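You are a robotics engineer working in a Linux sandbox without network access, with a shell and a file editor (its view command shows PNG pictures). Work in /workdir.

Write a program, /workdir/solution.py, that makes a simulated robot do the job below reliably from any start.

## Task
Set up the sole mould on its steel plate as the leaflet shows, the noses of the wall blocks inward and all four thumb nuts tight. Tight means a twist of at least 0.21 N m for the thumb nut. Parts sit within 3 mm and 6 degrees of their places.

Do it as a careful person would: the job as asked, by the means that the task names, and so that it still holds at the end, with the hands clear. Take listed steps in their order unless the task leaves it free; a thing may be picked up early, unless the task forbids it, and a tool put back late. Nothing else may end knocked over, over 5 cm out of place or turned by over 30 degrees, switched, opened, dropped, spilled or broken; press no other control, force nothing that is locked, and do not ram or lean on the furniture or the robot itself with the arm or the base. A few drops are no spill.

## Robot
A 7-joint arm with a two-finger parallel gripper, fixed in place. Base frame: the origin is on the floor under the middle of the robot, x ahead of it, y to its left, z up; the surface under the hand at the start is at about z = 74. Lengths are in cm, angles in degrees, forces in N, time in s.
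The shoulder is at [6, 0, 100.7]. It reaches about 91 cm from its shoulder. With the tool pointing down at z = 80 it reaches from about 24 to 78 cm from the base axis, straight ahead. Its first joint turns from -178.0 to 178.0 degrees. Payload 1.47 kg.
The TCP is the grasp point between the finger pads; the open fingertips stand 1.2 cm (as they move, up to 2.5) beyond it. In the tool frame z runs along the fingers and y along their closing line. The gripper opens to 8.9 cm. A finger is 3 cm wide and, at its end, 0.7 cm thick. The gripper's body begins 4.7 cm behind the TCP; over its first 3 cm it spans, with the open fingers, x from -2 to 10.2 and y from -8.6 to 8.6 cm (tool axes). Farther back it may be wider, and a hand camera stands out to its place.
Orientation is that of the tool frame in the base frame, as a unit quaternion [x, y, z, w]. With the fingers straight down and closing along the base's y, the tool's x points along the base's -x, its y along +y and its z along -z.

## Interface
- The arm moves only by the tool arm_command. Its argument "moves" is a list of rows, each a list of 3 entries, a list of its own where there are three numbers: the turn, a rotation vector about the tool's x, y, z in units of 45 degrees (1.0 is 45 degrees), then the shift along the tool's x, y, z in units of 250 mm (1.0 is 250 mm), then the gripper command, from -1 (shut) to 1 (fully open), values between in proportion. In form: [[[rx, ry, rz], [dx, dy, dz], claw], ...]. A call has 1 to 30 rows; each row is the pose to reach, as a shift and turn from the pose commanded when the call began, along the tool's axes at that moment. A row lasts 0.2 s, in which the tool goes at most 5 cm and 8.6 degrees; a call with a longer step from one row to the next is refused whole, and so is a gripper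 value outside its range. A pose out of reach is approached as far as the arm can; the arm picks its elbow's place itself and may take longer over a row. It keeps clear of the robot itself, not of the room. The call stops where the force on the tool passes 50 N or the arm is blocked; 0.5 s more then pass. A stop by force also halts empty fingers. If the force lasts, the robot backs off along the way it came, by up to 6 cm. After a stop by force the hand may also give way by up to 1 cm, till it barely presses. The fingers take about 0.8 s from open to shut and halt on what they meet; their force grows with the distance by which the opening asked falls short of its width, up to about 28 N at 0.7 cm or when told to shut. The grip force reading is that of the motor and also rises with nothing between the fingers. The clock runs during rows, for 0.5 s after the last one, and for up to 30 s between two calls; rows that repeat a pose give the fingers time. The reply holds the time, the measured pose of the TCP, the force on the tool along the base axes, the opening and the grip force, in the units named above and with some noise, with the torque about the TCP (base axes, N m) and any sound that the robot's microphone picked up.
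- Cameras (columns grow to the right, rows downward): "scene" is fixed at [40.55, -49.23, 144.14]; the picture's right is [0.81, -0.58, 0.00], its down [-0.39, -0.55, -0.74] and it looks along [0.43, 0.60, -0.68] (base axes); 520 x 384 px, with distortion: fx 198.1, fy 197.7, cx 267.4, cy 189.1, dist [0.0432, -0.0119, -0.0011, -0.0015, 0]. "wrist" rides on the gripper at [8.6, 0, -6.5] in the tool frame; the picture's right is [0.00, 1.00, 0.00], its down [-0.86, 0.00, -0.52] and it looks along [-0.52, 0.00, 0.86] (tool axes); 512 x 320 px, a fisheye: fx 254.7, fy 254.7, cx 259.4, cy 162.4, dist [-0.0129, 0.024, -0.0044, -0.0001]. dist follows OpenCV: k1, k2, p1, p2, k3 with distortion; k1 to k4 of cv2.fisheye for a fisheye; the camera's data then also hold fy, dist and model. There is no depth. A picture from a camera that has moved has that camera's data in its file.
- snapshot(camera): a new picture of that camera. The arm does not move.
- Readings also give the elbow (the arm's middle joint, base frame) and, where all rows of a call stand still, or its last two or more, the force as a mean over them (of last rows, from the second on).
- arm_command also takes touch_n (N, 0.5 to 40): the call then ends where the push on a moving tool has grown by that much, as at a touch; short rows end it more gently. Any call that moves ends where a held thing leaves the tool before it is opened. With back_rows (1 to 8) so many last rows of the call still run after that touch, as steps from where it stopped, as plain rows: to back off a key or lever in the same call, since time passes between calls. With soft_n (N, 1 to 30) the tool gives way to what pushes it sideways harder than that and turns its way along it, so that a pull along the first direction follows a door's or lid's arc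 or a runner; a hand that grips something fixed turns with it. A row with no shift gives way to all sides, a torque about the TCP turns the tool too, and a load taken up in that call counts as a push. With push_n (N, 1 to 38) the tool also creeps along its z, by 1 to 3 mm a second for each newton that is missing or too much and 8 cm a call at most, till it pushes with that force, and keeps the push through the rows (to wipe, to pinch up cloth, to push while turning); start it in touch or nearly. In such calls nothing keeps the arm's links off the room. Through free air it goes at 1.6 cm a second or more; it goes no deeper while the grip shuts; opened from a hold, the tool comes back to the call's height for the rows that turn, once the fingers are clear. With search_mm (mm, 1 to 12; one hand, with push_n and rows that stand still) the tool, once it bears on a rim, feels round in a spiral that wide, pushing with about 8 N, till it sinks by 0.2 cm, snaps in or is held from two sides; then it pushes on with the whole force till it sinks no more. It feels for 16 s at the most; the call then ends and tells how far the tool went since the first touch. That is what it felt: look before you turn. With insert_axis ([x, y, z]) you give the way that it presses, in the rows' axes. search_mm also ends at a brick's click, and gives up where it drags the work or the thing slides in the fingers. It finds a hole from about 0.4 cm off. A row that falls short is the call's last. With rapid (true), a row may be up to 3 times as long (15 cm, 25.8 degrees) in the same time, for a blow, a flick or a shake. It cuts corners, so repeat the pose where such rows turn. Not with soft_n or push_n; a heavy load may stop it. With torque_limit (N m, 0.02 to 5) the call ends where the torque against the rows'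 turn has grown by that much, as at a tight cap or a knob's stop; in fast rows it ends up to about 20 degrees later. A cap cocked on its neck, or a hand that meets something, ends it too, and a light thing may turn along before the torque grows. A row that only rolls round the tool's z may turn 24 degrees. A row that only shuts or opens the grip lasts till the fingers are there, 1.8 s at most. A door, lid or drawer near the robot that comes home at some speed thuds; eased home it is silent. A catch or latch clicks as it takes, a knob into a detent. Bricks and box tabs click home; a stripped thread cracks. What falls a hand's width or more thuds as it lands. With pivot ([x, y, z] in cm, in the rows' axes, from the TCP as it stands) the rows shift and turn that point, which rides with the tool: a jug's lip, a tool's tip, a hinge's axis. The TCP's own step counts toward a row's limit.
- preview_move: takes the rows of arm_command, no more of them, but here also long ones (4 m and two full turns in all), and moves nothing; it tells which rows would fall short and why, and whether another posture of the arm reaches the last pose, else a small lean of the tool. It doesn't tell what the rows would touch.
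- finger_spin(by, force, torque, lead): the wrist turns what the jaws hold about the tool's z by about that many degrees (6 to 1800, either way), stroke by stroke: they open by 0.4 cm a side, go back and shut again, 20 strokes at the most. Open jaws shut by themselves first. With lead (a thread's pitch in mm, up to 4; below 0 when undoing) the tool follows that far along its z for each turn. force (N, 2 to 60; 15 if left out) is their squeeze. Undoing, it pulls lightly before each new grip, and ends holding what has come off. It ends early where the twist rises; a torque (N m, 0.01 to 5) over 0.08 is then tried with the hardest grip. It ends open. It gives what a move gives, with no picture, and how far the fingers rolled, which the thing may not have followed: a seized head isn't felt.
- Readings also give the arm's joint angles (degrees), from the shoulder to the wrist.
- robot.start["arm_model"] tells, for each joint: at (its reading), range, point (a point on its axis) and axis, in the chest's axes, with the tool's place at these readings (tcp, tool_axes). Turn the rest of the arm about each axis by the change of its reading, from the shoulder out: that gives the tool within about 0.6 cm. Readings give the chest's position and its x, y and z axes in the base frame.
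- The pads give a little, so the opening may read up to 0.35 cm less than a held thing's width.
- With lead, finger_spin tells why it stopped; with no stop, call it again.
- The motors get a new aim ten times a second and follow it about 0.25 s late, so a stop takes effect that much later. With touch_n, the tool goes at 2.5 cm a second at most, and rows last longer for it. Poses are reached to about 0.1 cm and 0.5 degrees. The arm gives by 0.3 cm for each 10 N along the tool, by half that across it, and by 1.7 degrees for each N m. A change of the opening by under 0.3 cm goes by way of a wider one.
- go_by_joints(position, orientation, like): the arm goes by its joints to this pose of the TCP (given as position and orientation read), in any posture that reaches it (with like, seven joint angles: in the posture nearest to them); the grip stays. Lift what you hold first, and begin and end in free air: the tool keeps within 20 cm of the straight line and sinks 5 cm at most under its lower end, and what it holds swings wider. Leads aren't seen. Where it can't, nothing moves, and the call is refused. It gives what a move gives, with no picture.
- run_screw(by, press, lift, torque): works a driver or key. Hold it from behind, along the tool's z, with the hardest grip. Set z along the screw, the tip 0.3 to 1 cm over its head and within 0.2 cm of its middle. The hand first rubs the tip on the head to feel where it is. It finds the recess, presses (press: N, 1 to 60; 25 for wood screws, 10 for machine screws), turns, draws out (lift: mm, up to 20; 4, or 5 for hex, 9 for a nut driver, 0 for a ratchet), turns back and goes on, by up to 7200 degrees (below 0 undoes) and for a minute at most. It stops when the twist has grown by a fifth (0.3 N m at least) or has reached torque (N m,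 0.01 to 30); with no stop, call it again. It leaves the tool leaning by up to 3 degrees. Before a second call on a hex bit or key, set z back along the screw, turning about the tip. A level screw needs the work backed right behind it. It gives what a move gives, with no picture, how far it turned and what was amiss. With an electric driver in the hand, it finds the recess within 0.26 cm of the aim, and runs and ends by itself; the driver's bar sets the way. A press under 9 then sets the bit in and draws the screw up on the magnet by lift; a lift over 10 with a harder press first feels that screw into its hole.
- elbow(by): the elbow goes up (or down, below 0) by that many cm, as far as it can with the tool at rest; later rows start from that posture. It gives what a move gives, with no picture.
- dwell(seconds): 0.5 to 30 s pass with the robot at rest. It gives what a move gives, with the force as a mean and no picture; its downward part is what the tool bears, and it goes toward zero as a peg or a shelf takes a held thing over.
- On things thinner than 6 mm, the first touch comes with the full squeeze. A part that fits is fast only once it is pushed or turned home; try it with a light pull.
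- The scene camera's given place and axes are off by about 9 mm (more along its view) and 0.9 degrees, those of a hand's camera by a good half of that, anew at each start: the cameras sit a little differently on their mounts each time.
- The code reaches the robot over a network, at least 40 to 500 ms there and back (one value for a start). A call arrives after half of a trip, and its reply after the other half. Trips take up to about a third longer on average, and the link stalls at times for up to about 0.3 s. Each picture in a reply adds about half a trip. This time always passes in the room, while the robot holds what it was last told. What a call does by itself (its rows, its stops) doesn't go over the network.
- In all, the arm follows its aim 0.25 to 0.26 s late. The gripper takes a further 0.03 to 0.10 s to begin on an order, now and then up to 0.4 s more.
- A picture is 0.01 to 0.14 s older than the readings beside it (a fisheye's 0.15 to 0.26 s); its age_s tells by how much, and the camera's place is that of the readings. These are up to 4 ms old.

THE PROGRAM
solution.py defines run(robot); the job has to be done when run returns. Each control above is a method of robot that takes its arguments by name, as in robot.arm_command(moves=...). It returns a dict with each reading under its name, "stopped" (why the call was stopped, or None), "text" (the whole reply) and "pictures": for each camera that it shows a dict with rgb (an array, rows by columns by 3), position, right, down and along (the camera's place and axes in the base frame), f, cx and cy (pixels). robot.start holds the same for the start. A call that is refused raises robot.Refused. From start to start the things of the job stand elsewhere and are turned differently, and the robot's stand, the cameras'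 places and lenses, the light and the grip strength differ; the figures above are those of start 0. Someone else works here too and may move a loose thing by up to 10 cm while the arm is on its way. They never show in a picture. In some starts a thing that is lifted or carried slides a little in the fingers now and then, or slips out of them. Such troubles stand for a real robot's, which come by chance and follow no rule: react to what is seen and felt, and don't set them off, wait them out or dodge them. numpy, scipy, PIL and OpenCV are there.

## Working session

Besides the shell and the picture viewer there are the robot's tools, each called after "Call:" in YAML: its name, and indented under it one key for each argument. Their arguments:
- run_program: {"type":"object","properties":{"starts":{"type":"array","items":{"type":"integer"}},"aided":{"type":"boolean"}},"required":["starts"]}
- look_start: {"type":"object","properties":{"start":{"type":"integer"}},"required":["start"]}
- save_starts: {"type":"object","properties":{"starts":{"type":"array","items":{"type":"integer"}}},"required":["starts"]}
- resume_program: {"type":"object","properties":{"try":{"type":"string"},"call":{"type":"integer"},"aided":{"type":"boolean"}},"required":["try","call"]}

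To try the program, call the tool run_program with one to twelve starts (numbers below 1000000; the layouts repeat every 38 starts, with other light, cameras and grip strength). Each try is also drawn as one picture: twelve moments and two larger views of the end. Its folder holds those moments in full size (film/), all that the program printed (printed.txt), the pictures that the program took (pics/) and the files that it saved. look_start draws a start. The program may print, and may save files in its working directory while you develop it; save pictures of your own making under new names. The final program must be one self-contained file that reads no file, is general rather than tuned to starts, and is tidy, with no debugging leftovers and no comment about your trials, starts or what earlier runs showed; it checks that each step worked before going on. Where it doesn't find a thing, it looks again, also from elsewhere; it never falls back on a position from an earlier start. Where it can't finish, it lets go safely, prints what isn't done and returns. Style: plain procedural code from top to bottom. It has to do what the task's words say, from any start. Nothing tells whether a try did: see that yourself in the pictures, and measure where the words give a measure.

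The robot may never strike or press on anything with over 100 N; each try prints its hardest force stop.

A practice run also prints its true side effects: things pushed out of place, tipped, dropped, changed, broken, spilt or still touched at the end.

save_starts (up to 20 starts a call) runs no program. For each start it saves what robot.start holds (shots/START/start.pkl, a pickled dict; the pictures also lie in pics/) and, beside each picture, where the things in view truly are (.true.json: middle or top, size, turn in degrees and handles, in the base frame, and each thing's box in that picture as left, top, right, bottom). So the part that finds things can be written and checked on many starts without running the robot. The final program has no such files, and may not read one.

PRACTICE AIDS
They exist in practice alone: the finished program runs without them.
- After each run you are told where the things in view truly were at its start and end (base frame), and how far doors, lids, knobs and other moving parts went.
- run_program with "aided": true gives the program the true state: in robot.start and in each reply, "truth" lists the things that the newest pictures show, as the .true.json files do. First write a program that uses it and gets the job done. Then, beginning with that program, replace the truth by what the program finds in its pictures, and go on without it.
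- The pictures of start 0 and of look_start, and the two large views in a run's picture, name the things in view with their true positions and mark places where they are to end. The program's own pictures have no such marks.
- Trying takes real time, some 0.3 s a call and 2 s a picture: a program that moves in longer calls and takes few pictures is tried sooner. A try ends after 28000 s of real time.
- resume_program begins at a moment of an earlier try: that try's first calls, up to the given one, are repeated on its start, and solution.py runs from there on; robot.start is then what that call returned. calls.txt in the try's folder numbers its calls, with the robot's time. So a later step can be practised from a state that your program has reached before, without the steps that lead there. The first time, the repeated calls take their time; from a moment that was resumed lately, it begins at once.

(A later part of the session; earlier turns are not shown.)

```bash
cd /workdir; cat src/1_geometry.py src/2_things.py
```

```text
"""Set up the sole mould: sole bed, arch pad, heel and toe pads, wall blocks, covers, thumb nuts.

Lengths are in cm and angles in degrees. A pose is a 4 x 4 matrix. The frame of a part
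has its origin under the part's middle; that of the plate lies on the plate's top, with
x toward the toe. The dict called job carries the robot and all that is known so far.
"""
from functools import cache
from itertools import product

import cv2
import numpy as np
from numpy.linalg import inv, norm
from scipy.optimize import least_squares
from scipy.spatial import KDTree
from scipy.spatial.transform import Rotation


class GiveUp(Exception):
    """A step cannot be finished."""


class Slipped(Exception):
    """The held part has left the fingers."""


# ---------------------------------------------------------------- poses and outlines

def wrap(angle):
    return (angle + 180) % 360 - 180


def twist(six):
    """The pose with this shift and this rotation vector."""
    matrix = np.eye(4)
    matrix[:3, :3] = Rotation.from_rotvec(six[3:], degrees=True).as_matrix()
    matrix[:3, 3] = six[:3]
    return matrix


def untwist(matrix):
    return np.r_[matrix[:3, 3], Rotation.from_matrix(matrix[:3, :3]).as_rotvec(degrees=True)]


def pose(x=0, y=0, z=0, yaw=0):
    cos, sin = np.cos(np.radians(yaw)), np.sin(np.radians(yaw))
    return np.array([[cos, -sin, 0, x], [sin, cos, 0, y], [0, 0, 1, z], [0, 0, 0, 1]], float)


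def apply(matrix, points):
    return np.asarray(points, float) @ matrix[:3, :3].T + matrix[:3, 3]


def turned_about(point, rotation):
    return pose(*point) @ twist([0, 0, 0, *rotation]) @ inv(pose(*point))


def yaw_of(matrix):
    return np.degrees(np.arctan2(matrix[1, 0], matrix[0, 0]))


def tilt_of(matrix):
    return np.degrees(np.arccos(min(1, abs(matrix[2, 2]))))


def ring(x, y, radius, count=20):
    angle = np.arange(count) * 2 * np.pi / count
    return np.c_[x + radius * np.cos(angle), y + radius * np.sin(angle)]


def box(x0, x1, y0, y1):
    (x0, x1), (y0, y1) = sorted((x0, x1)), sorted((y0, y1))
    return np.array([(x0, y0), (x1, y0), (x1, y1), (x0, y1)], float)


def rounded(x, half_x, half_y, radius):
    corners = []
    for quarter, (side_x, side_y) in enumerate([(1, 1), (-1, 1), (-1, -1), (1, -1)]):
        angle = np.radians(90 * quarter + np.linspace(2, 88, 5))
        corners.append(np.c_[x + side_x * (half_x - radius) + radius * np.cos(angle),
                             side_y * (half_y - radius) + radius * np.sin(angle)])
    return np.vstack(corners)


def mirrored(half):
    """The counter-clockwise outline made of this half and its mirror image in the x axis."""
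    half = np.array(half, float)
    whole = np.vstack([half, half[half[:, 1] != 0][::-1] * [1, -1]])
    return whole if cv2.contourArea(whole.astype(np.float32), True) > 0 else whole[::-1]


def corners_of(low, high):
    return np.array([(x, y, z) for x in (low[0], high[0]) for y in (low[1], high[1]) for z in (low[2], high[2])])


TOP, FOOT, UPRIGHT, ON_TOP, UNDER = range(5)
RELIEF_CELL = 0.04


def solid(prisms, holes=(), pockets=(), feet=(), bevel=0.0, step=0.2):
    """Points on the edges, and a height map, of upright prisms (outline, low, high) with holes, pockets and feet."""
    height = max(high for _, _, high in prisms)
    prisms = [(outline, low + bevel, high - 0.7 * bevel) for outline, low, high in prisms]
    loops = [(outline, low, high, [(TOP, high), (FOOT, low)] if high > low else [(ON_TOP, high)], 0.15 * bevel)
             for outline, low, high in prisms]
    loops += [(hole[::-1], 0, 0, [(ON_TOP, height), (UNDER, 0)], 0) for hole in holes]
    loops += [(pocket[::-1], 0, 0, [(ON_TOP, height)], 0) for pocket in pockets]
    loops += [(foot, 0, 0, [(UNDER, 0)], 0) for foot in feet]
    rows = []
    for outline, low, high, levels, inset in loops:
        sides = np.roll(outline, -1, 0) - outline
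        along = sides / norm(sides, axis=1, keepdims=True)
        outward = along[:, ::-1] * [1, -1]
        for i, corner in enumerate(outline):
            count = max(1, round(norm(sides[i]) / step))
            for share in (np.arange(count) + 0.5) / count:
                point = corner + share * sides[i] - inset * outward[i]
                rows += [[*point, z, *along[i], 0, *outward[i], *outward[i], high - low, sort] for sort, z in levels]
            for z in np.arange(low + step, high - step / 2, step):
                rows.append([*corner, z, 0, 0, 1, *outward[i], *outward[i - 1], high - low, UPRIGHT])
    rows = np.array(rows)
    extent = np.abs(rows[:, :2]).max(0) + 0.5
    relief = np.zeros((2 * extent[::-1] / RELIEF_CELL).astype(int), np.float32)
    for outline, _, high in sorted(prisms, key=lambda prism: prism[2]) + [(pocket, 0, 0) for pocket in pockets]:
        cv2.fillPoly(relief, [np.round((outline + extent) / RELIEF_CELL).astype(np.int32)], float(high))
    heights = relief.copy()
    for hole in holes:
        cv2.fillPoly(heights, [np.round((hole + extent) / RELIEF_CELL).astype(np.int32)], 0)
    heights = heights[::3, ::3]
    face = np.argwhere(heights > 0)[:, ::-1] * 3 * RELIEF_CELL - extent
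    return dict(points=rows[:, :3], along=rows[:, 3:6], outward=rows[:, 6:8], outward_before=rows[:, 8:10],
                wall=rows[:, 10], sort=rows[:, 11], height=height, extent=extent, outline=prisms[0][0],
                radius=norm(rows[:, :2], axis=1).max(), relief=cv2.erode(relief, np.ones((5, 5))), face=face,
                body=np.vstack([rows[:, :3], np.c_[face, heights[heights > 0]][::11]]))


# ---------------------------------------------------------------- the things of the job

BENCH_Z = 74.0
PLATE_THICKNESS = 1.4
PLATE_HALF = np.array([17.0, 10.0])
SURVEY_SPOTS = [(-44, -18), (-44, 12), (-24, 10), (-18, -18), (0, 12), (8, -18), (26, 12), (46, 10), (40, -18)]
POSTS = [(x, y) for y in (7.0, -7.0) for x in (-8.8, 8.8)]
LABELS = [box(-16.1, -11.5, -9.1, -7.5), box(11.5, 16.1, -9.1, -7.5)]
RIBS = [box(x - 0.22, x + 0.22, 5.24 * side, 9.1 * side) for x in (-6.9, -2.3, 2.3, 6.9) for side in (1, -1)]
RIBS += [box(-7.12, 7.12, 8.87 * side, 9.39 * side) for side in (1, -1)]
PINS = [(x, y * side, height) for side in (1, -1) for x, y, height in
        [(-13.9, 1.4, 2.0), (13.9, 2.1, 2.0), (-4.6, 7.6, 1.4), (0, 7.6, 1.4), (4.6, 7.6, 1.4)]]
PINS += [(-8, 0, 0.8), (6, 0, 0.8)]
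PLATE = solid([(label, 0, 0) for label in LABELS] + [(rib, 0, 0.8) for rib in RIBS]
              + [(ring(x, y, 0.39, 12), 0, height) for x, y, height in PINS]
              + [(ring(x, y, 0.9), 0, 2.75) for x, y in POSTS]
              + [(ring(x, y, 0.37, 12), 2.75, 4.75) for x, y in POSTS], step=0.25)

SOLE = mirrored([(-11.05, 0), (-10.9, 0.85), (-10.5, 1.6), (-10, 2.15), (-9, 2.73), (-8, 2.9), (-7, 2.88),
                 (-6, 2.8), (-5, 2.68), (-4, 2.55), (-3, 2.48), (-2, 2.52), (-1, 2.65), (0, 2.83), (1, 3.05),
                 (2, 3.27), (3, 3.5), (4, 3.7), (5, 3.73), (6, 3.6), (7, 3.38), (8, 3.03), (9, 2.55),
                 (10, 1.85), (10.6, 1.15), (10.95, 0.5), (11.05, 0)]) - [0.09, 0]
HEEL = mirrored([(-3.83, 3.13), (-0.05, 4.86), (3.8, 4.86), (3.8, 3.36), (2.9, 3.2), (2.0, 2.83), (1.25, 2.25),
                 (0.68, 1.5), (0.38, 0.75), (0.28, 0)])
TOE = mirrored([(3.83, 3.13), (0.05, 4.86), (-3.8, 4.86), (-3.8, 3.28), (-2.9, 3.0), (-2.0, 2.52), (-1.25, 1.9),
                (-0.68, 1.2), (-0.36, 0.55), (-0.26, 0)])


def wall_block(length, hue, x):
    """A wall block with its nose toward -x."""
    half = length / 2
    outline = mirrored([(half, 1.99), (0.6 - half, 1.99), (-half, 1.2)])
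    return dict(shape=solid([(outline, 0, 2.8)], [ring(half - 1.15, 0, 0.46)], bevel=0.15), hue=hue, period=360,
                grips=[(0, 0, 90), (0.3, 0, 0)], tips=1.55, entry=1.75,
                places=[pose(x, side * (8.75 - half), 0, side * 90) for side in (1, -1)])


def pad(outline, hue, side, hole_y):
    """A pad that is hollow toward the middle of the plate; it can be gripped by its back, a horn or a shoulder."""
    grips = [(side * 1.5, 0, 90), (side * -3.4, 4, 0), (side * -3.4, -4, 0),
             (side * -0.9, 3.8, side * -32), (side * -0.9, -3.8, side * 32)]
    holes = [ring(side * 2.1, y, 0.46) for y in (hole_y, -hole_y)]
    return dict(shape=solid([(outline, 0, 2.8)], holes, bevel=0.15), hue=hue, period=360,
                grips=grips, tips=1.55, entry=2.35, places=[pose(side * 11.8)])


# The kinds of part, in the order of the leaflet.
# period: the turn after which a part looks the same (0: round). lies_at: the heights over the bench at which it is sought.
# grips: (x, y, yaw), closing along their own y; the first one suits the plate. tips: fingertips over the part's foot.
# entry: the height over its place at which it meets pins or rims. rests_at: the height to which it then sinks.
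KINDS = {
    'sole bed': dict(shape=solid([(SOLE, 0, 1.3)], [ring(-8, 0, 0.46), ring(6, 0, 0.46)],
                                 [rounded(-1.8, 2.27, 1.47, 0.8)], bevel=0.05),
                     shade='dark', period=360, grips=[(-2.7, 0, 0), (-8, 0, 0), (1, 0, 0)], tips=0.3, entry=1.15,
                     places=[pose()]),
    'arch pad': dict(shape=solid([(rounded(0, 2.2, 1.4, 0.7), 0, 1.4)], bevel=0.22), shade='white', period=180,
                     grips=[(0, 0, 0), (0, 0, 90)], tips=0.85, entry=0.8, places=[pose(-1.8, 0, 0.5)]),
    'heel pad': pad(HEEL, 46, -1, 1.4),
    'toe pad': pad(TOE, 22, 1, 2.1),
    'red wall block': wall_block(5.3, 1, -4.6),
    'blue wall block': wall_block(5.4, 222, 0),
    'green wall block': wall_block(4.6, 132, 4.6),
    'slotted cover': dict(shape=solid([(rounded(0, 10.39, 1.59, 0.4), 0, 0.8)],
                                      [ring(-8.8, 0, 0.46), ring(8.8, 0, 0.46), rounded(0, 6.6, 0.49, 0.47)], bevel=0.08),
                          shade='steel', period=180, lies_at=[1.0, 0], grips=[(0, 0, 0), (4, 0, 0), (-4, 0, 0)], tips=0.2,
                          entry=2.0, places=[pose(0, y, 2.8) for y in (7, -7)]),
    'thumb nut': dict(shape=solid([(ring(0, 0, 1.35, 36), 0.45, 1.5)], [ring(0, 0, 0.42)], feet=[ring(0, 0, 0.8)], bevel=0.06),
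                      hue=42, period=0, grips=[(0, 0, yaw) for yaw in range(0, 180, 15)], tips=0.42, entry=1.2, rests_at=0.7,
                      places=[pose(x, y, 3.6) for x, y in POSTS]),
}
ONE_SIDED = ('sole bed', 'thumb nut')
SHAPES = {name: kind['shape'] for name, kind in KINDS.items()}
SHAPES['cover rest'] = solid([(box(-8, 8, -1.8, 1.8), 0, 0.2)] + [(box(x, x + 1, -1.8, 1.8), 0.2, 1) for x in (-8, 7)])


def middle_of(part):
    return apply(part['pose'], [0, 0, SHAPES[part['name']]['height'] / 2])


def turned_over(part):
    return dict(part, pose=turned_about(middle_of(part), 180 * part['pose'][:3, 0]) @ part['pose'])


def body_points(part):
    return apply(part['pose'], SHAPES[part['name']]['body'])
```

```bash
cd /workdir && cat src/3_vision.py
```

```text
# ---------------------------------------------------------------- seeing

CAMERA_IN_TOOL = pose(8.63, 0, -6.49, 90) @ twist([0, 0, 0, -31.12, 0, 0])
LOOK_ALIKE_TURNS = [(0, 0, 180), (0, 0, 90), (0, 0, -90), (180, 0, 0)]


def tip_length(gap):
    """How far the fingertips stand beyond the TCP at this opening."""
    return np.sqrt(5.5 ** 2 - (gap / 2 - 0.9) ** 2) - 2.97


def hand_boxes(gap):
    """Fingers, knuckles, body and camera as boxes: lowest and highest x, |y| and z in the tool frame."""
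    inner, tip = gap / 2, tip_length(gap)
    return np.array([[(-1.5, inner, tip - 4), (1.5, inner + 0.85, tip)],
                     [(-1.5, inner, tip - 4), (1.5, inner + 1.25, tip - 1.4)],
                     [(-2, inner, tip - 6), (2, inner + 2.2, tip - 3.7)],
                     [(-1.7, inner + 1, tip - 6), (1.7, inner + 4.5, tip - 4.6)],
                     [(-3, 0, -25), (3, 8.6, -4.7)],
                     [(0, 0, -14), (11, 3.5, -4.7)]])


def sample(image, x, y):
    rows = len(x)
    if rows == 0:
        return np.zeros(x.shape + image.shape[2:])
    values = cv2.remap(image, np.float32(x).reshape(rows, -1), np.float32(y).reshape(rows, -1), cv2.INTER_LINEAR)
    return values.reshape(x.shape + image.shape[2:])


def project(view, points):
    lens = view['lens']
    local = apply(inv(view['camera']), points)
    radius = np.hypot(local[..., 0], local[..., 1]) + 1e-9
    angle = np.arctan2(radius, local[..., 2])
    scale = angle * np.polyval([*lens['dist'][::-1], 1], np.minimum(angle, 1.5) ** 2) / radius
    return np.stack([lens['cx'] + lens['f'] * scale * local[..., 0],
                     lens['cy'] + lens['fy'] * scale * local[..., 1]], -1)


def sight_lines(lens, pixels):
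    """Unit vectors, in the camera's axes, through these pixels."""
    plane = (pixels - [lens['cx'], lens['cy']]) / [lens['f'], lens['fy']]
    radius = angle = norm(plane, axis=1) + 1e-9
    for _ in range(8):
        angle = radius / np.polyval([*lens['dist'][::-1], 1], angle ** 2)
    return np.c_[plane * (np.sin(angle) / radius)[:, None], np.cos(angle)]


def make_view(picture, gap, mount):
    """A picture of the hand camera, balanced to grey, with its poses and a mask of what the fingers leave clear."""
    given = np.eye(4)
    axes = np.array([picture['right'], picture['down'], picture['along']]).T
    given[:3, :3], given[:3, 3] = Rotation.from_matrix(axes).as_matrix(), picture['position']
    image = picture['rgb'].astype(np.float32)
    greyish = image[(image.min(2) > 0.75 * image.max(2)) & (image.min(2) > 60)]
    if len(greyish) > 1000:
        image *= 150 / np.median(greyish, axis=0)
    view = dict(given=given, camera=given @ mount, tool=given @ inv(CAMERA_IN_TOOL), lens=picture, image=image)
    clear = np.zeros(image.shape[:2], np.uint8)
    cv2.circle(clear, (round(picture['cx']), round(picture['cy'])), round(1.07 * picture['f']), 1, -1)
    for side in (1, -1):
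        for low, high in hand_boxes(gap)[:4]:
            corners = apply(view['tool'], corners_of(low, high) * [1, side, 1])
            cv2.fillConvexPoly(clear, cv2.convexHull(np.int32(project(view, corners))), 0)
    view['clear'] = cv2.erode(clear, np.ones((7, 7)), borderValue=0).astype(np.float32)
    return view


def facing_edges(shape, eye, chosen):
    """Which of the chosen edge points face this place (or these places), given in the shape's frame."""
    sort, toward = shape['sort'][chosen], eye[..., None, :] - shape['points'][chosen]
    facing = (toward[..., :2] * shape['outward'][chosen]).sum(-1)
    facing_before = (toward[..., :2] * shape['outward_before'][chosen]).sum(-1)
    broad = 255 * shape['wall'][chosen] * facing / (toward ** 2).sum(-1) > 3.5
    near_side = np.isin(sort, (TOP, ON_TOP)) == (toward[..., 2] > 0)
    return np.select([sort == UPRIGHT, sort >= ON_TOP, near_side],
                     [facing * facing_before < 0, near_side, (facing <= 0) | broad], facing > 0)


def visible_edges(shape, eye):
    """The edge points that face this place and are not hidden by the shape itself."""
    chosen = np.flatnonzero(facing_edges(shape, eye, slice(None)))
    if eye[2] < shape['height'] + 3:
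        return chosen
    points = shape['points'][chosen]
    toward = eye - points
    shares = np.outer((shape['height'] - points[:, 2]) / toward[:, 2], np.linspace(0, 1, int(10 * shape['height'])))
    rays = points[:, None] + toward[:, None] * shares[..., None]
    cells = (rays[..., :2] + shape['extent']) / RELIEF_CELL
    return chosen[(sample(shape['relief'], cells[..., 0], cells[..., 1]) < rays[..., 2] + 0.05).all(1)]


def seek_edges(view, points, along, reach):
    """For each point the nearest strong edge within reach pixels: its pixel, its normal and its contrast."""
    pixels = project(view, points)
    tangent = project(view, points + 0.01 * along) - pixels
    tangent /= norm(tangent, axis=1, keepdims=True) + 1e-12
    normal = tangent[:, ::-1] * [1, -1]
    offsets = np.arange(-reach - 1, reach + 1.01, 0.25)
    grid = (pixels[:, None, None] + normal[:, None, None] * offsets[:, None, None]
            + tangent[:, None, None] * np.array([-1.2, -0.4, 0.4, 1.2])[:, None])
    profile = sample(view['image'], grid[..., 0], grid[..., 1]).mean(2)
    slope, offsets = norm(profile[:, 6:] - profile[:, :-6], axis=2), offsets[3:-3]
    middle = slope[:, 1:-1]
    merit = ((middle >= slope[:, :-2]) & (middle > slope[:, 2:])) * np.sqrt(middle)
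    best = (merit * np.exp(-0.5 * (offsets[1:-1] / reach) ** 2)).argmax(1) + 1
    before, peak, after = (slope[np.arange(len(best)), best + k] for k in (-1, 0, 1))
    found = (merit.max(1) > 0) & (peak > 9)
    shift = offsets[best] + 0.125 * (before - after) / np.minimum(before - 2 * peak + after, -1e-6)
    return pixels + normal * (shift * found)[:, None], normal, peak * found


def fit(views, shape, start, slack, pivot=None, reaches=(4, 3, 2, 1.5), top_only=False):
    """Move a shape till its edges lie on those in the views; gives its pose and the share of edge points that do.

    slack tells how far it may shift and turn in the axes of pivot, reaches how far off an edge is sought in each round.
    """
    pivot = start if pivot is None else pivot
    units = np.diag(slack)[np.flatnonzero(slack)]

    def moved(values):
        return pivot @ twist(values @ units) @ inv(pivot) @ start

    def misses(values):
        placed = moved(values)
        return np.concatenate([((project(view, apply(placed, points)) - pixels) * normal).sum(1)
                               for view, points, pixels, normal, _ in matches])

    values = np.zeros(len(units))
    for reach in reaches:
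        placed, matches = moved(values), []
        for view in views:
            chosen = visible_edges(shape, apply(inv(placed), view['camera'][:3, 3]))
            chosen = chosen[np.isin(shape['sort'][chosen], (TOP, ON_TOP)) | (not top_only)]
            chosen = chosen[sample(view['clear'], *project(view, apply(placed, shape['points'][chosen])).T) > 0.5]
            if len(chosen) > 0:
                points, along = shape['points'][chosen], shape['along'][chosen] @ placed[:3, :3].T
                matches.append((view, points, *seek_edges(view, apply(placed, points), along, reach)))
        if sum(len(match[1]) for match in matches) < 20:
            return start, 0.0
        contrast = np.concatenate([match[4] for match in matches])
        miss = misses(values)
        slopes = np.array([misses(values + 1e-3 * unit) - miss for unit in np.eye(len(units))]).T / 1e-3
        step = np.zeros(len(units))
        for spread in reach * np.array([1, 0.6, 0.35, 0.35, 0.35, 0.35, 0.35, 0.35]):
            weight = np.minimum(contrast / 40, 1) / (1 + ((miss + slopes @ step) / spread) ** 2) ** 2
            step = -np.linalg.solve(slopes.T @ (slopes * weight[:, None]) + np.eye(len(units)),
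                                    slopes.T @ (weight * miss) + values)
        values += step
    return moved(values), np.mean((contrast > 0) & (np.abs(misses(values)) < 0.9))


def from_above(views, frame, half, cell):
    """The xy plane of frame, out to half, as the views show it, and a mask of where they do."""
    x, y = np.meshgrid(*(np.arange(-h, h + cell / 2, cell) for h in half))
    points = apply(frame, np.stack([x, y, 0 * x], -1))
    image, best = np.full(x.shape + (3,), 150, np.float32), np.zeros(x.shape)
    for view in views:
        u, v = np.moveaxis(project(view, points), -1, 0)
        toward = view['camera'][:3, 3] - points
        merit = (sample(view['clear'], u, v) > 0.5) * toward[..., 2] / norm(toward, axis=2) ** 3
        merit[toward[..., 2] < 0.45 * norm(toward, axis=2)] = 0
        image[merit > best] = sample(view['image'], u, v)[merit > best]
        best = np.maximum(best, merit)
    return image, best > 0


def ramp(values, low, high):
    return np.clip((values - low) / (high - low), 0, 1).astype(np.float32)


def likeness(image, kind, cell):
    """How much each pixel of a picture from above looks like the top of this kind, from 0 to 1."""
    hue, saturation, value = cv2.split(cv2.cvtColor(image, cv2.COLOR_RGB2HSV))
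    if 'hue' in kind:
        tolerance = 14 if kind['hue'] < 90 else 35
        tinted = ramp(np.abs(wrap(hue - kind['hue'])), 1.5 * tolerance, 0.7 * tolerance) * ramp(saturation, 0.15, 0.35)
        return np.maximum(tinted, 0.9 * ramp(value, 180, 205) * ramp(saturation, 0.5, 0.4)) if kind['period'] == 0 else tinted
    grey = ramp(saturation, 0.45, 0.3)
    if kind['shade'] == 'dark':
        return grey * ramp(value, 115, 90)
    if kind['shade'] == 'steel':
        return grey * ramp(value, 45, 65)
    around = cv2.medianBlur(np.uint8(np.clip(value * 0.7, 1, 255)), 2 * int(4.5 / cell) + 1) / 0.7
    return grey * ramp(value / around, 1.04, 1.16)


def correlate(image, points, weights, yaw, cell):
    """At each pixel, the weighted mean of the image over these points, turned by yaw and moved there."""
    cells = np.round(points @ pose(yaw=yaw)[:2, :2].T / cell).astype(int)
    half = np.abs(cells).max(0)
    kernel = np.zeros(2 * half[::-1] + 1, np.float32)
    np.add.at(kernel, tuple((cells + half).T[::-1]), weights / len(points))
    return cv2.filter2D(image, -1, kernel, borderType=cv2.BORDER_CONSTANT)


def best_places(score_at, yaws, frame, half, cell, apart, count):
    """The highest peaks of score_at(yaw), at least apart from each other, as (pose, score)."""
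    best, best_yaw = score_at(yaws[0]), yaws[0]
    for yaw in yaws[1:]:
        score = score_at(yaw)
        best, best_yaw = np.maximum(best, score), np.where(score > best, yaw, best_yaw)
    best_yaw = np.broadcast_to(best_yaw, best.shape)
    places = []
    for _ in range(count):
        row, column = np.unravel_index(best.argmax(), best.shape)
        places.append((frame @ pose(column * cell - half[0], row * cell - half[1], 0, best_yaw[row, column]),
                       best[row, column]))
        cv2.circle(best, (int(column), int(row)), int(apart / cell), -1.0, -1)
    return places


def find_plate(view, yaws):
    """The plate's pose by its dark ribs and white labels, and how well they match."""
    frame, half, cell = pose(*view['camera'][:2, 3], BENCH_Z + PLATE_THICKNESS + 0.3), (45, 45), 0.25
    image, seen = from_above([view], frame, half, cell)
    grey = np.log(cv2.GaussianBlur(image.mean(2), (0, 0), 0.6) + 10)
    seen = cv2.erode(np.uint8(seen), np.ones((9, 9)))
    dark = ramp(cv2.morphologyEx(grey, cv2.MORPH_BLACKHAT, np.ones((9, 9))), 0.1, 0.5) * seen
    light = ramp(cv2.morphologyEx(grey, cv2.MORPH_TOPHAT, np.ones((13, 13))), 0.1, 0.4) * seen
    dark, light = (cv2.GaussianBlur(layer, (0, 0), 0.8) for layer in (dark, light))
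    ribs, labels, bare = (solid([(outline, 0, 1) for outline in outlines])['face']
                          for outlines in (RIBS, LABELS, [box(-12, 12, 1.5, 4), box(-12, 12, -4, -1.5)]))

    def score_at(yaw):
        return (correlate(dark, ribs, 1, yaw, cell) - correlate(dark + light, bare, 1, yaw, cell)
                + 0.4 * correlate(light, labels, 1, yaw, cell))

    placed, score = best_places(score_at, yaws, frame, half, cell, 10, 1)[0]
    return pose(z=-0.3) @ placed, score


def edge_directions(image, known, blur):
    """The doubled direction of the picture's gradient as two layers, of length about 1 on an edge."""
    smooth = cv2.GaussianBlur(image, (0, 0), 0.7)
    across, down = cv2.Sobel(smooth, -1, 1, 0) / 8, cv2.Sobel(smooth, -1, 0, 1) / 8
    direction = ((across + 1j * down) ** 2).sum(2) / ((across ** 2 + down ** 2).sum(2) + 40) * known
    return [cv2.GaussianBlur(np.float32(part), (0, 0), blur) for part in (direction.real, direction.imag)]


def guess_upright(views, kind, frame, half, count):
    """Poses and scores at which a kind's top shows best, standing on the xy plane of frame within half of its origin."""
    shape = kind['shape']
    cell = np.clip(max(shape['radius'] / 22, max(half) / 150), 0.12, 0.25)
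    wider = np.add(half, shape['radius'] + 0.5)
    image, seen = from_above(views, frame @ pose(z=shape['height']), wider, cell)
    like = likeness(image, kind, cell) * seen
    real, imaginary = edge_directions(image, cv2.erode(np.uint8(seen), np.ones((7, 7))), 0.6)
    rim = np.isin(shape['sort'], (TOP, ON_TOP))
    rim_points, rim_direction = shape['points'][rim, :2], (shape['outward'][rim] @ [1, 1j]) ** 2
    x, y = np.meshgrid(*(np.arange(-h, h + cell / 2, cell) for h in wider))
    allowed = np.float32((np.abs(x) <= half[0]) & (np.abs(y) <= half[1]))

    def score_at(yaw):
        weights = rim_direction * np.exp(2j * np.radians(yaw))
        edges = (correlate(real, rim_points, weights.real, yaw, cell)
                 + correlate(imaginary, rim_points, weights.imag, yaw, cell))
        return edges * correlate(like, shape['face'], 1, yaw, cell) * allowed

    yaws = np.arange(0, max(kind['period'], 1), min(8, np.degrees(2.5 * cell / shape['radius'])))
    return best_places(score_at, yaws, frame, wider, cell, max(2.5, 0.35 * shape['radius']), count)


def find_upright(views, name, frame, half, count):
    """Parts of this name that stand on the xy plane of frame within half of its origin."""
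    kind, found = KINDS[name], []
    for guess, score in guess_upright(views, kind, frame, half, count):
        if score > 0.35:
            fits = [fit(views, kind['shape'], guess @ pose(yaw=yaw), [1, 1, 0, 0, 0, 10 * bool(kind['period'])])
                    for yaw in ((0, 90, 180, 270) if 'block' in name else (0,))]
            placed, support = max(fits, key=lambda result: result[1])
            found.append(dict(name=name, pose=placed, support=support, score=score, failed=[]))
    return found


def match_poses(views, layers, shape, poses):
    """For many poses at once, how well the shape's edges and colour agree with the views."""
    chosen = np.arange(0, len(shape['points']), len(shape['points']) // 90 | 1)
    inside = np.pad(shape['face'][::len(shape['face']) // 20], ((0, 0), (0, 1)), constant_values=0.6 * shape['height'])
    turns, shifts = poses[:, :3, :3].transpose(0, 2, 1), poses[:, None, :3, 3]
    points, along = shape['points'][chosen] @ turns + shifts, shape['along'][chosen] @ turns
    edges, edge_count, colour, colour_count = np.zeros((4, len(poses)))
    for view, layer in zip(views, layers):
        pixels = project(view, points)
        tangent = (project(view, points + 0.02 * along) - pixels) @ [1, 1j]
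        tangent = (tangent / (np.abs(tangent) + 1e-9)) ** 2
        found = sample(layer, pixels[..., 0], pixels[..., 1])
        shows = found[..., 3] * facing_edges(shape, ((view['camera'][:3, 3] - shifts) @ poses[:, :3, :3])[:, 0], chosen)
        edges -= (shows * (found[..., 0] * tangent.real + found[..., 1] * tangent.imag)).sum(1)
        edge_count += shows.sum(1)
        found = sample(layer, *np.moveaxis(project(view, inside @ turns + shifts), -1, 0))
        colour += (found[..., 2] * found[..., 3]).sum(1)
        colour_count += found[..., 3].sum(1)
    return (0.15 + edges / (edge_count + 15)) * colour / (colour_count + 5)


def jittered(poses, shape, count, shift, swing, random):
    """Count copies of each pose; all but the first are shifted at random, and swung so that their ends move by about swing."""
    middle = np.array([0, 0, shape['height'] / 2])
    x, y, z = np.maximum(np.abs(shape['points'] - middle).max(0), shape['radius'] / 2)
    changes = np.tile(np.eye(4), (len(poses) * count, 1, 1))
    turns = random.normal(0, swing, (len(changes), 3)) / [max(y, z), max(x, z), max(x, y)]
    changes[:, :3, :3] = Rotation.from_rotvec(turns).as_matrix()
    changes[:, :3, 3] = middle - changes[:, :3, :3] @ middle + random.normal(0, shift, (len(changes), 3))
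    changes[::count] = np.eye(4)
    return np.repeat(poses, count, 0) @ changes


def outside_of(parts, points):
    """Which of these points lie in none of the parts."""
    outside = np.ones(len(points), bool)
    for part in parts:
        shape, local = SHAPES[part['name']], apply(inv(part['pose']), points)
        top = sample(shape['relief'], *((local[:, :2] + shape['extent']) / RELIEF_CELL).T)
        outside &= (top == 0) | (local[:, 2] < -0.3) | (local[:, 2] > top + 0.3)
    return outside


def evidence(view, kind, others, tall, blur):
    """A view as layers: edge directions, likeness to a kind (halved on known things of its colour), and what is clear."""
    like = likeness(view['image'], kind, 0.11)
    covered = np.zeros_like(like)
    for pixel in project(view, tall).astype(int).tolist():
        cv2.circle(covered, pixel, 7, 1, -1)
    like *= 1 - covered / 2
    for other in others:
        shape, covered = SHAPES[other['name']], np.zeros_like(like)
        for z in np.linspace(0, shape['height'], 6):
            outline = apply(other['pose'], np.pad(shape['outline'], ((0, 0), (0, 1)), constant_values=z))
            cv2.fillPoly(covered, [np.int32(project(view, outline))], 1)
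        if (like * covered).sum() > 0.3 * covered.sum():
            like *= 1 - covered / 2
    edges = edge_directions(view['image'], view['clear'], blur)
    return np.dstack([*edges, cv2.GaussianBlur(like, (0, 0), blur), view['clear']])


def find_anyhow(views, name, spot, half, others, tall):
    """The part of this name, if any, that lies in whatever way near a spot on the bench and is none of the others."""
    kind, shape, random = KINDS[name], SHAPES[name], np.random.default_rng()
    middle = np.array([0, 0, shape['height'] / 2])
    coarse, fine = ([evidence(view, kind, others, tall, blur) for view in views] for blur in (3, 1.2))

    def merits(poses, layers):
        return match_poses(views, layers, shape, poses) * outside_of(others, poses[:, :3, :3] @ middle + poses[:, :3, 3])

    seeds = np.array([guess for view in views for z in (0, 1.6, 3.2, 4.8)
                      for guess, _ in guess_upright([view], kind, pose(*spot) @ pose(z=z), half, 2 + 2 * len(kind['places']))])
    starts = []
    for count, shift, swing in [(30, 0.4, 0.7), (150, min(1, shape['radius'] / 4), 2.4)]:
        poses = jittered(seeds, shape, count, shift, swing, random)
        for layers, keep, spreads in [(coarse, 80, (0.6, 0.5, 0.4, 0.3)), (fine, 30, (0.2, 0.12, 0.07))]:
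            poses = poses[np.argsort(-merits(poses, layers))[:keep]]
            for spread in spreads:
                trials = jittered(poses, shape, 30, 0.7 * spread, spread, random)
                poses = trials[30 * np.arange(len(poses)) + merits(trials, layers).reshape(-1, 30).argmax(1)]
        poses = poses[np.argsort(-merits(poses, fine))]
        starts += [*poses[:3], *(poses[0] @ turned_about(middle, turn) for turn in LOOK_ALIKE_TURNS)]
    fits = [fit(views, shape, start, [0.5, 0.5, 0.5, 10, 10, 10 * bool(kind['period'])]) for start in starts]
    poses, support = (np.array(column) for column in zip(*fits))
    scores = merits(poses, fine)
    best = int(np.argmax(scores * support))
    print('   ANYHOW', name, untwist(poses[best]).round(1), 'tilt', round(tilt_of(poses[best])), round(scores[best], 2), round(support[best], 2), best)  #D
    if scores[best] < 0.3 or support[best] < 0.45:
        return []
    part = dict(name=name, pose=poses[best], support=support[best], score=scores[best], failed=[])
    return [turned_over(part) if poses[best, 2, 2] < 0 and name not in ONE_SIDED else part]


def match_features(views):
    """For each two views, their given camera poses and the sight lines to the features that both show."""
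    sift = cv2.SIFT_create(900, contrastThreshold=0.02)
    features = []
    for view in views:
        grey = cv2.cvtColor(view['lens']['rgb'], cv2.COLOR_RGB2GRAY)
        grey, clear = (cv2.resize(layer, None, fx=2, fy=2, interpolation=cv2.INTER_CUBIC)
                       for layer in (grey, np.uint8(view['clear'])))
        points, descriptors = sift.detectAndCompute(grey, clear)
        if len(points) > 20:
            pixels = np.array([point.pt for point in points]) / 2 - 0.375
            features.append((view['given'], sight_lines(view['lens'], pixels), descriptors))
    pairs = []
    for i, (given_a, lines_a, descriptors_a) in enumerate(features):
        for given_b, lines_b, descriptors_b in features[:i]:
            good = [best for best, second in cv2.BFMatcher().knnMatch(descriptors_a, descriptors_b, k=2)
                    if best.distance < 0.65 * second.distance]
            if len(good) >= 5 and norm((given_a - given_b)[:3, 3]) > 4:
                pairs.append((given_a, lines_a[[match.queryIdx for match in good]],
                              given_b, lines_b[[match.trainIdx for match in good]]))
    return pairs


def calibrate_mount(pairs):
    """How the camera truly sits on the hand: so that the sight lines to features seen twice meet."""
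    def misses(six):
        pixels = [np.asarray(six) * 0.5]
        for given_a, lines_a, given_b, lines_b in pairs:
            a, b = given_a @ twist(six), given_b @ twist(six)
            base = (b - a)[:3, 3]
            normal_a, normal_b = np.cross(base, lines_a @ a[:3, :3].T), np.cross(base, lines_b @ b[:3, :3].T)
            pixels.append(255 * (normal_a * (lines_b @ b[:3, :3].T)).sum(1)
                          / np.sqrt((normal_a ** 2 + normal_b ** 2).sum(1) + 1e-9))
        return np.concatenate(pixels)

    six = np.zeros(6)
    for spread in (4, 1.5, 0.4):
        six = least_squares(misses, six, loss='cauchy', f_scale=spread, xtol=1e-4).x
    return twist(six)


def triangulate(pairs, mount):
    """The places of the features whose sight lines meet."""
    places = []
    for given_a, lines_a, given_b, lines_b in pairs:
        a, b = given_a @ mount, given_b @ mount
        lines_a, lines_b, base = lines_a @ a[:3, :3].T, lines_b @ b[:3, :3].T, (b - a)[:3, 3]
        normal = np.cross(lines_a, lines_b)
        sine = norm(normal, axis=1) + 1e-9
        depth = (np.cross(base, lines_b) * normal).sum(1) / sine ** 2
        good = (np.abs(normal @ base) < 0.1 * sine) & (sine > 0.12) & (depth > 10)
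        places.append((a[:3, 3] + lines_a * depth[:, None])[good])
    return np.vstack(places)


def leaflet_points(features, frame):
    """Points all over the leaning leaflet, from the printed features that stand high behind the plate."""
    local = apply(inv(frame), features)
    high = np.unique(np.round(local[(local[:, 2] > 2) & (local[:, 1] > 12) & (np.abs(local[:, 0]) < 35)], 0), axis=0)
    high = high[KDTree(high).query_ball_point(high, 4, return_length=True) >= 5] if len(high) else high
    if len(high) < 20:
        return np.zeros((0, 3))
    plane = least_squares(lambda p: p[0] + high[:, ::2] @ p[1:] - high[:, 1], [np.median(high[:, 1]), 0, 0], loss='cauchy')
    x = high[np.abs(plane.fun) < 1, 0]
    grid = np.mgrid[x.min() - 3:x.max() + 3.5:1.0, 0:27:1.0].reshape(2, -1).T
    return apply(frame, np.c_[grid[:, 0], plane.x[0] + grid @ plane.x[1:], grid[:, 1]])


def bin_points(views, frame):
    """Points that look red in all views that show them: the bin."""
    grid = apply(frame, np.mgrid[-70:70:1.5, -10:50:1.5, 3.5:13:1.5].reshape(3, -1).T)
    seen, red = np.zeros((2, len(grid)))
    for view in views:
        u, v = project(view, grid).T
        clear = sample(view['clear'], u, v) > 0.5
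        seen += clear
        red += clear * sample(likeness(view['image'], KINDS['red wall block'], 1), u, v)
    return grid[(seen >= 2) & (red > 0.75 * seen)]
```

```bash
cd /workdir && cat src/4_motion.py src/5_survey.py
```

```text
# ---------------------------------------------------------------- moving

SHOULDER = np.array([6.0, 0.0, 100.7])
UPPER_ARM, FOREARM = 29.77, 35.12
FULL_GAP = 8.9
LEAST_SPAN = 15.5
EASY_SPAN = 62.5
FULL_SPAN = 64.5
CLEAR_HEIGHT = BENCH_Z + 16
DOWN = twist([0, 0, 0, 0, 180, 0])


def note(job, reply):
    job['reading'] = reply
    job['tool'] = np.eye(4)
    job['tool'][:3, :3], job['tool'][:3, 3] = Rotation.from_quat(reply['orientation']).as_matrix(), reply['position']
    if job['held'] is not None and (reply['finger_gap'] < 0.8 or 'left the tool' in (reply['stopped'] or '')):
        raise Slipped
    return reply


def look(job):
    picture = job['robot'].snapshot(camera='wrist')['pictures']['wrist']
    view = make_view(picture, job['reading']['finger_gap'], job['mount'])
    job['tool'] = view['tool']
    return view


def azimuth(point):
    return np.degrees(np.arctan2(point[1], point[0] - SHOULDER[0]))


def radius_of(point):
    return norm(point[:2] - SHOULDER[:2])


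def to_polar(tool):
    """A tool pose as radius and azimuth about the shoulder, height, roll (about that of the last joint) and lean."""
    level = pose(yaw=-azimuth(tool[:3, 3])) @ tool
    axis = np.cross([0, 0, -1], level[:3, 2])
    lean = axis * tilt_of(tool) / max(norm(axis), 1e-9)
    roll = -yaw_of(twist([0, 0, 0, *-lean]) @ level)
    return np.array([radius_of(tool[:3, 3]), azimuth(tool[:3, 3]), tool[2, 3], roll, lean[0], lean[1]])


def from_polar(polar):
    radius, bearing, z, roll, lean_x, lean_y = polar
    return pose(*SHOULDER[:2], 0, bearing) @ twist([radius, 0, z, lean_x, lean_y, 0]) @ pose(yaw=180 - roll) @ DOWN


def wrist_of(tool):
    """Where the wrist is, from the shoulder, at this tool pose."""
    flange = apply(tool, [0, 0, -24.7]) - SHOULDER
    across = flange - (flange @ tool[:3, 2]) * tool[:3, 2]
    return flange - 7.6 * across / norm(across)


def span(tool):
    """How far the arm must stretch for this tool pose; the straight arm spans 64.9."""
    return norm(wrist_of(tool))


def wrist_bend(tool):
    """About how far the wrist is bent down at this tool pose; near 0 it would flip over."""
    wrist = wrist_of(tool)
    inner = np.arccos(np.clip((wrist @ wrist + FOREARM ** 2 - UPPER_ARM ** 2) / (2 * norm(wrist) * FOREARM), -1, 1))
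    lean = np.arcsin(tool[:2, 2] @ wrist[:2] / norm(wrist[:2]))
    return 77.25 + np.degrees(np.arcsin(wrist[2] / norm(wrist)) - inner - lean)


def leaned_into_reach(tool, point, limit):
    """The tool pose, leaned outward about this point as little as lets the arm span it."""
    axis = pose(yaw=azimuth(point))[:3, 1]
    for angle in np.arange(0, 45, 0.25):
        leaned = turned_about(point, -angle * axis) @ tool
        if span(leaned) <= limit:
            break
    return leaned


def raised(tool, height):
    """The tool pose that much higher, drawn toward the shoulder where the arm would not span it."""
    tool = pose(z=height) @ tool
    while span(tool) > FULL_SPAN:
        tool[:3, 3] -= 0.1 * pose(yaw=azimuth(tool[:3, 3]))[:3, 0]
    return tool


def clearance(tool, gap, points):
    """The least distance of the hand from these points (below 0 where one is inside it)."""
    local = apply(inv(tool), points)
    local[:, 1] = np.abs(local[:, 1])
    least = 10.0
    for low, high in hand_boxes(gap):
        beyond = np.maximum(low - local, local - high)
        least = (norm(np.maximum(beyond, 0), axis=1) + np.minimum(beyond.max(1), 0)).min(initial=least)
    return least


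def command(job, poses, **options):
    """Run through these tool poses in one call."""
    steps = [untwist(inv(job['tool']) @ tool) for tool in poses]
    claw = 2 * job['opening'] / FULL_GAP - 1
    moves = [[(step[3:] / 45).tolist(), (step[:3] / 25).tolist(), float(claw)] for step in steps]
    return note(job, job['robot'].arm_command(moves=moves, **options))


def straight(job, goal, step=2.0, **options):
    """A short move along a line."""
    start, change = job['tool'], untwist(inv(job['tool']) @ goal)
    count = int(min(28, max(1, np.ceil(norm(change[:3]) / step), np.ceil(norm(change[3:]) / 6))))
    return command(job, [start @ twist(change * k / count) for k in [*range(1, count + 1), count]], **options)


def empty_hand_lift(tool):
    """How much an empty hand at this pose must rise to pass over everything."""
    return max(0, CLEAR_HEIGHT - tool[2, 3])


def travel(job, goal, lift):
    """A move round the shoulder, raised by lift(pose), that keeps the last joint within its range."""
    for _ in range(6):
        start, end = to_polar(job['tool']), to_polar(goal)
        joint = job['reading']['joint angles'][6]
        start[3] = joint + wrap(start[3] - joint)
        for count in range(1, 200):
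            shares = np.r_[0, np.cumsum(np.minimum(np.minimum(np.arange(1, count + 1), np.arange(count, 0, -1)), 3))]
            path = [from_polar(start + (end - start) * share / shares[-1]) for share in shares[1:]]
            path = [job['tool']] + [raised(tool, lift(tool)) for tool in path]
            steps = np.array([untwist(inv(a) @ b) for a, b in zip(path, path[1:])])
            if norm(steps[:, :3], axis=1).max() < 4.5 and norm(steps[:, 3:], axis=1).max() < 8:
                break
        if command(job, (path[1:] + path[-1:])[:22])['stopped']:
            return False
        if count < 22:
            return True
    return False


def untwine(job):
    """In free air, bring an arm whose elbow has wandered sideways back into its plain posture."""
    joints, polar = job['reading']['joint angles'], to_polar(job['tool'])
    if abs(joints[2]) > 20 or abs(joints[4]) > 80:
        plain = [polar[1], joints[1], 0, joints[3], 0, wrist_bend(job['tool']), polar[3]]
        try:
            note(job, job['robot'].go_by_joints(position=job['tool'][:3, 3].tolist(), like=np.array(plain).tolist(),
                                                orientation=Rotation.from_matrix(job['tool'][:3, :3]).as_quat().tolist()))
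        except job['robot'].Refused:
            note(job, job['robot'].elbow(by=12))
        print('   untwine', np.round(joints), np.round(plain), np.round(job['reading']['joint angles']), DEV['n'])  #D


def settle(job, goal, tolerance=0.06):
    """Take up what is left of the way to a nearby goal; tells whether the tool is about there."""
    for attempt in range(4):
        left = untwist(inv(job['tool']) @ goal)
        if attempt == 3 or norm(left[:3]) < tolerance and norm(left[3:]) < 7 * tolerance:
            return norm(left[:3]) < 0.4 and norm(left[3:]) < 2
        straight(job, goal)


def go(job, goal, lift=empty_hand_lift):
    """Rise by lift(pose), cross over short of the bench's back, and come down to the goal."""
    for extra in (0, 5):
        if lift(job['tool']) + extra > 0.5:
            straight(job, raised(job['tool'], lift(job['tool']) + extra), step=3)
        start, end = to_polar(job['tool']), to_polar(raised(goal, lift(goal) + extra))
        corners = [[job['inner'], *polar[1:]] for polar in (start, end)
                   if polar[0] > job['inner'] + 3 and abs(start[1] - end[1]) > 12]
        if all(travel(job, from_polar(polar), lift) for polar in corners + [end]):
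            if job['held'] is None:
                untwine(job)
            if lift(goal) + extra > 0.05:
                straight(job, goal)
            return
    raise GiveUp('the way of the arm is blocked')


def set_opening(job, opening):
    job['opening'] = opening
    return command(job, [job['tool']] * 2)


def view_pose(job, target, distance, roll, lean):
    """A tool pose, leaned outward as near to lean as suits the arm, from which the camera has the target in its middle."""
    tools = []
    for angle in sorted(range(-10, 70), key=lambda angle: abs(angle - lean)):
        tool = from_polar([radius_of(target), azimuth(target), 0, roll, 0, -angle])
        tools.append(pose(*target - apply(tool @ CAMERA_IN_TOOL, [0, 0, distance])) @ tool)
    return min(tools, key=lambda tool: max(0, span(tool) - EASY_SPAN, LEAST_SPAN + 5 - span(tool), 18 - wrist_bend(tool),
                                           5 * (2 - clearance(tool, FULL_GAP, job['tall']))))


# ---------------------------------------------------------------- finding the plate and the parts

def bench_frame(job):
    """A frame on the bench under the plate's middle, with x along the plate and y away from the robot."""
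    plate = job['plate']
    flip = 0 if plate[:2, 1] @ (plate[:3, 3] - SHOULDER)[:2] > 0 else 180
    return plate @ pose(z=-PLATE_THICKNESS, yaw=flip)


def beside_plate(job, points):
    """How far these points are from the plate, seen from above."""
    return norm(np.maximum(np.abs(apply(inv(job['plate']), points)[..., :2]) - PLATE_HALF, 0), axis=-1)


def distance_to(part, point):
    """How far a point lies outside the part's outline, seen from above (below 0 inside)."""
    outline = np.float32(apply(part['pose'], np.pad(SHAPES[part['name']]['outline'], ((0, 0), (0, 1))))[:, :2])
    return -cv2.pointPolygonTest(outline, point[:2].tolist(), True)


def look_at(job, target, distance, roll=0, lean=31):
    job['opening'] = FULL_GAP
    go(job, view_pose(job, target, distance, roll, lean))
    return look(job)


def survey(job, shift=0):
    """Pictures of the whole bench; with a shift, from other places."""
    frame = bench_frame(job)
    return [look_at(job, apply(frame, [x + shift, y, 0]), 35, 4 * shift) for x, y in SURVEY_SPOTS]


def locate_plate(job):
    """Find the plate, calibrate the camera's mount on all that is seen, and measure the plate; gives views and features."""
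    for bearing in (12, 40, -20, 70, -50):
        views = [look_at(job, apply(pose(*SHOULDER[:2], 0, bearing), [52, 0, BENCH_Z]), 42)]
        job['plate'], score = find_plate(views[0], np.arange(0, 360, 4))
        print('PLATE', untwist(job['plate']).round(1), score)  #D
        if score < 0.3:
            continue
        close = [look_at(job, job['plate'][:3, 3], distance, roll, lean) for roll, lean, distance in
                 [(0, 31, 26), (-60, 0, 28), (-130, 0, 26), (-90, 25, 30), (0, 0, 24), (90, 25, 30), (130, 0, 26), (60, 0, 28)]]
        job['plate'], score = find_plate(close[0], yaw_of(job['plate']) + np.arange(-8, 8.1))
        if score < 0.4:
            continue
        views += close + survey(job)
        pairs = match_features(views)
        job['mount'] = calibrate_mount(pairs)
        for view in views:
            view['camera'] = view['given'] @ job['mount']
        rough, _ = find_plate(close[0], yaw_of(job['plate']) + np.arange(-4, 4.1, 0.5))
        fits = [fit(close, PLATE, rough @ pose(yaw=yaw), [1, 1, 0.5, 0, 0, 3], reaches=(4, 3, 2, 1.5, 1.5))
                for yaw in (0, 180)]
        job['plate'], support = max(fits, key=lambda result: result[1])
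        print('PLATE', untwist(job['plate']).round(2), score, [round(f[1], 2) for f in fits], untwist(job['mount']).round(2))  #D
        if support > 0.55:
            return views, triangulate(pairs, job['mount'])
    raise GiveUp('the mould plate was not found')


def merit_of(part):
    return part['score'] * part['support']


def find_on_bench(job, views, name, frame, half, count):
    """Well-fitting parts of this name that stand upright beside the plate."""
    found = [part for z in KINDS[name].get('lies_at', [0])
             for part in find_upright(views, name, frame @ pose(z=z), half, count)]
    if len(views) < 5: print('   FIND', name, [(f['pose'][:3, 3].round(1).tolist(), round(float(f['score']), 2), round(float(f['support']), 2)) for f in found])  #D
    return [part for part in found if part['score'] > 0.38 and part['support'] > 0.55
            and radius_of(part['pose'][:3, 3]) < 95 and beside_plate(job, part['pose'][:3, 3]) > 0.5]


def list_loose_parts(job, views):
    """List what still lies on the bench: the best matches that do not overlap."""
    wanted = {name: sum(step[0] == name for step in job['to do']) for name in KINDS}
    found = [part for name, count in wanted.items() if count
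             for part in find_on_bench(job, views, name, bench_frame(job), (64, 40), count + 3)]
    job['loose'] = []
    for part in sorted(found, key=merit_of, reverse=True):
        if wanted[part['name']] and all(distance_to(other, part['pose'][:3, 3]) > 1 for other in job['loose']):
            job['loose'].append(part)
            wanted[part['name']] -= 1
    print('LOOSE', [(p['name'][:5], round(float(p['score']), 2), round(float(p['support']), 2)) for p in job['loose']], 'MISSING', {k: v for k, v in wanted.items() if v})  #D


def known_things(job):
    """The loose and the fitted parts, and the wooden rests on which the covers lay."""
    return job['loose'] + job['placed'] + job['rests']


def map_bench(job):
    """Find the plate and the parts, the tall things to keep clear of, and the ground on which parts may be set down."""
    views, features = locate_plate(job)
    list_loose_parts(job, views)
    frame = bench_frame(job)
    corners = apply(frame, corners_of([*-PLATE_HALF, 0], [*PLATE_HALF, 0]))
    bodies = np.vstack([corners] + [body_points(part) for part in job['loose']])
    tall = np.vstack([leaflet_points(features, frame), bin_points(views, frame)])
    job['tall'] = tall[KDTree(bodies[:, :2]).query(tall[:, :2])[0] > 2.5]
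    job['rests'] = [dict(name='cover rest', pose=part['pose'] @ pose(z=-1)) for part in job['loose']
                    if part['pose'][2, 3] > frame[2, 3] + 0.5]
    job['ground'] = cv2.convexHull(np.float32(bodies[:, :2]))
    job['inner'] = radius_of(frame[:3, 3]) + 9


def find_near(job, name, point, half, distance, sides, enough):
    """The part of this name, if any, within half of a point, seen from these sides or till it shows well enough upright."""
    spot, views = np.r_[point[:2], bench_frame(job)[2, 3]], []
    for roll, lean in sides:
        views.append(look_at(job, point, distance, roll, lean))
        found = [new for new in find_on_bench(job, views, name, pose(*spot), (half, half), 4)
                 if all(distance_to(other, new['pose'][:3, 3]) > 0.5 for other in job['loose'] + job['placed'])]
        if any(new['support'] > enough for new in found):
            break
    else:
        for tumbled in find_anyhow(views, name, spot, (half, half), known_things(job), job['tall']):
            if all(new['support'] + 0.1 < tumbled['support'] for new in found):
                return tumbled
    return max(found, key=merit_of, default=None)


def find_again(job, part):
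    """Look for a part round where it was, then closely at how it lies; one that is not there is struck from the list."""
    name = part['name']
    job['loose'] = [other for other in job['loose'] if other is not part]
    point = np.r_[part['pose'][:2, 3], bench_frame(job)[2, 3]]
    new = find_near(job, name, point, 16, 28, [(0, 31), (70, 10), (-70, 10)], 0.75)
    new = new and find_near(job, name, middle_of(new), 3, 19 + SHAPES[name]['radius'] / 2, [(-110, 0), (0, 0), (110, 0)], 1)
    if new:
        print('   FOUND', name, middle_of(new).round(1), 'tilt', round(np.degrees(np.arccos(new['pose'][2, 2].clip(-1, 1)))), round(new['support'], 2), DEV['n'], true_offset(name, new['pose']))  #D
        job['loose'].append(dict(new, failed=part['failed'] if norm(middle_of(new) - middle_of(part)) < 1 else []))


def is_missing(job, name):
    return sum(part['name'] == name for part in job['loose']) < sum(step[0] == name for step in job['to do'])


def search_bench(job, name, shift):
    """Survey the whole bench anew for a missing part, however it lies."""
    views = survey(job, shift)
    list_loose_parts(job, views)
    if is_missing(job, name):
        found = []
        for x, y in [(0, 0), *SURVEY_SPOTS]:
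            spot = apply(bench_frame(job), [x, y, 0])
            nearest = sorted(views, key=lambda view: norm(apply(view['camera'], [0, 0, 35]) - spot))[:3]
            found += find_anyhow(nearest, name, spot, (18, 18), known_things(job), job['tall'])
        found = [part for part in found if cv2.pointPolygonTest(job['ground'], part['pose'][:2, 3].tolist(), True) > -10]
        for part in sorted(found, key=merit_of, reverse=True)[:3]:
            if is_missing(job, name):
                find_again(job, part)
```

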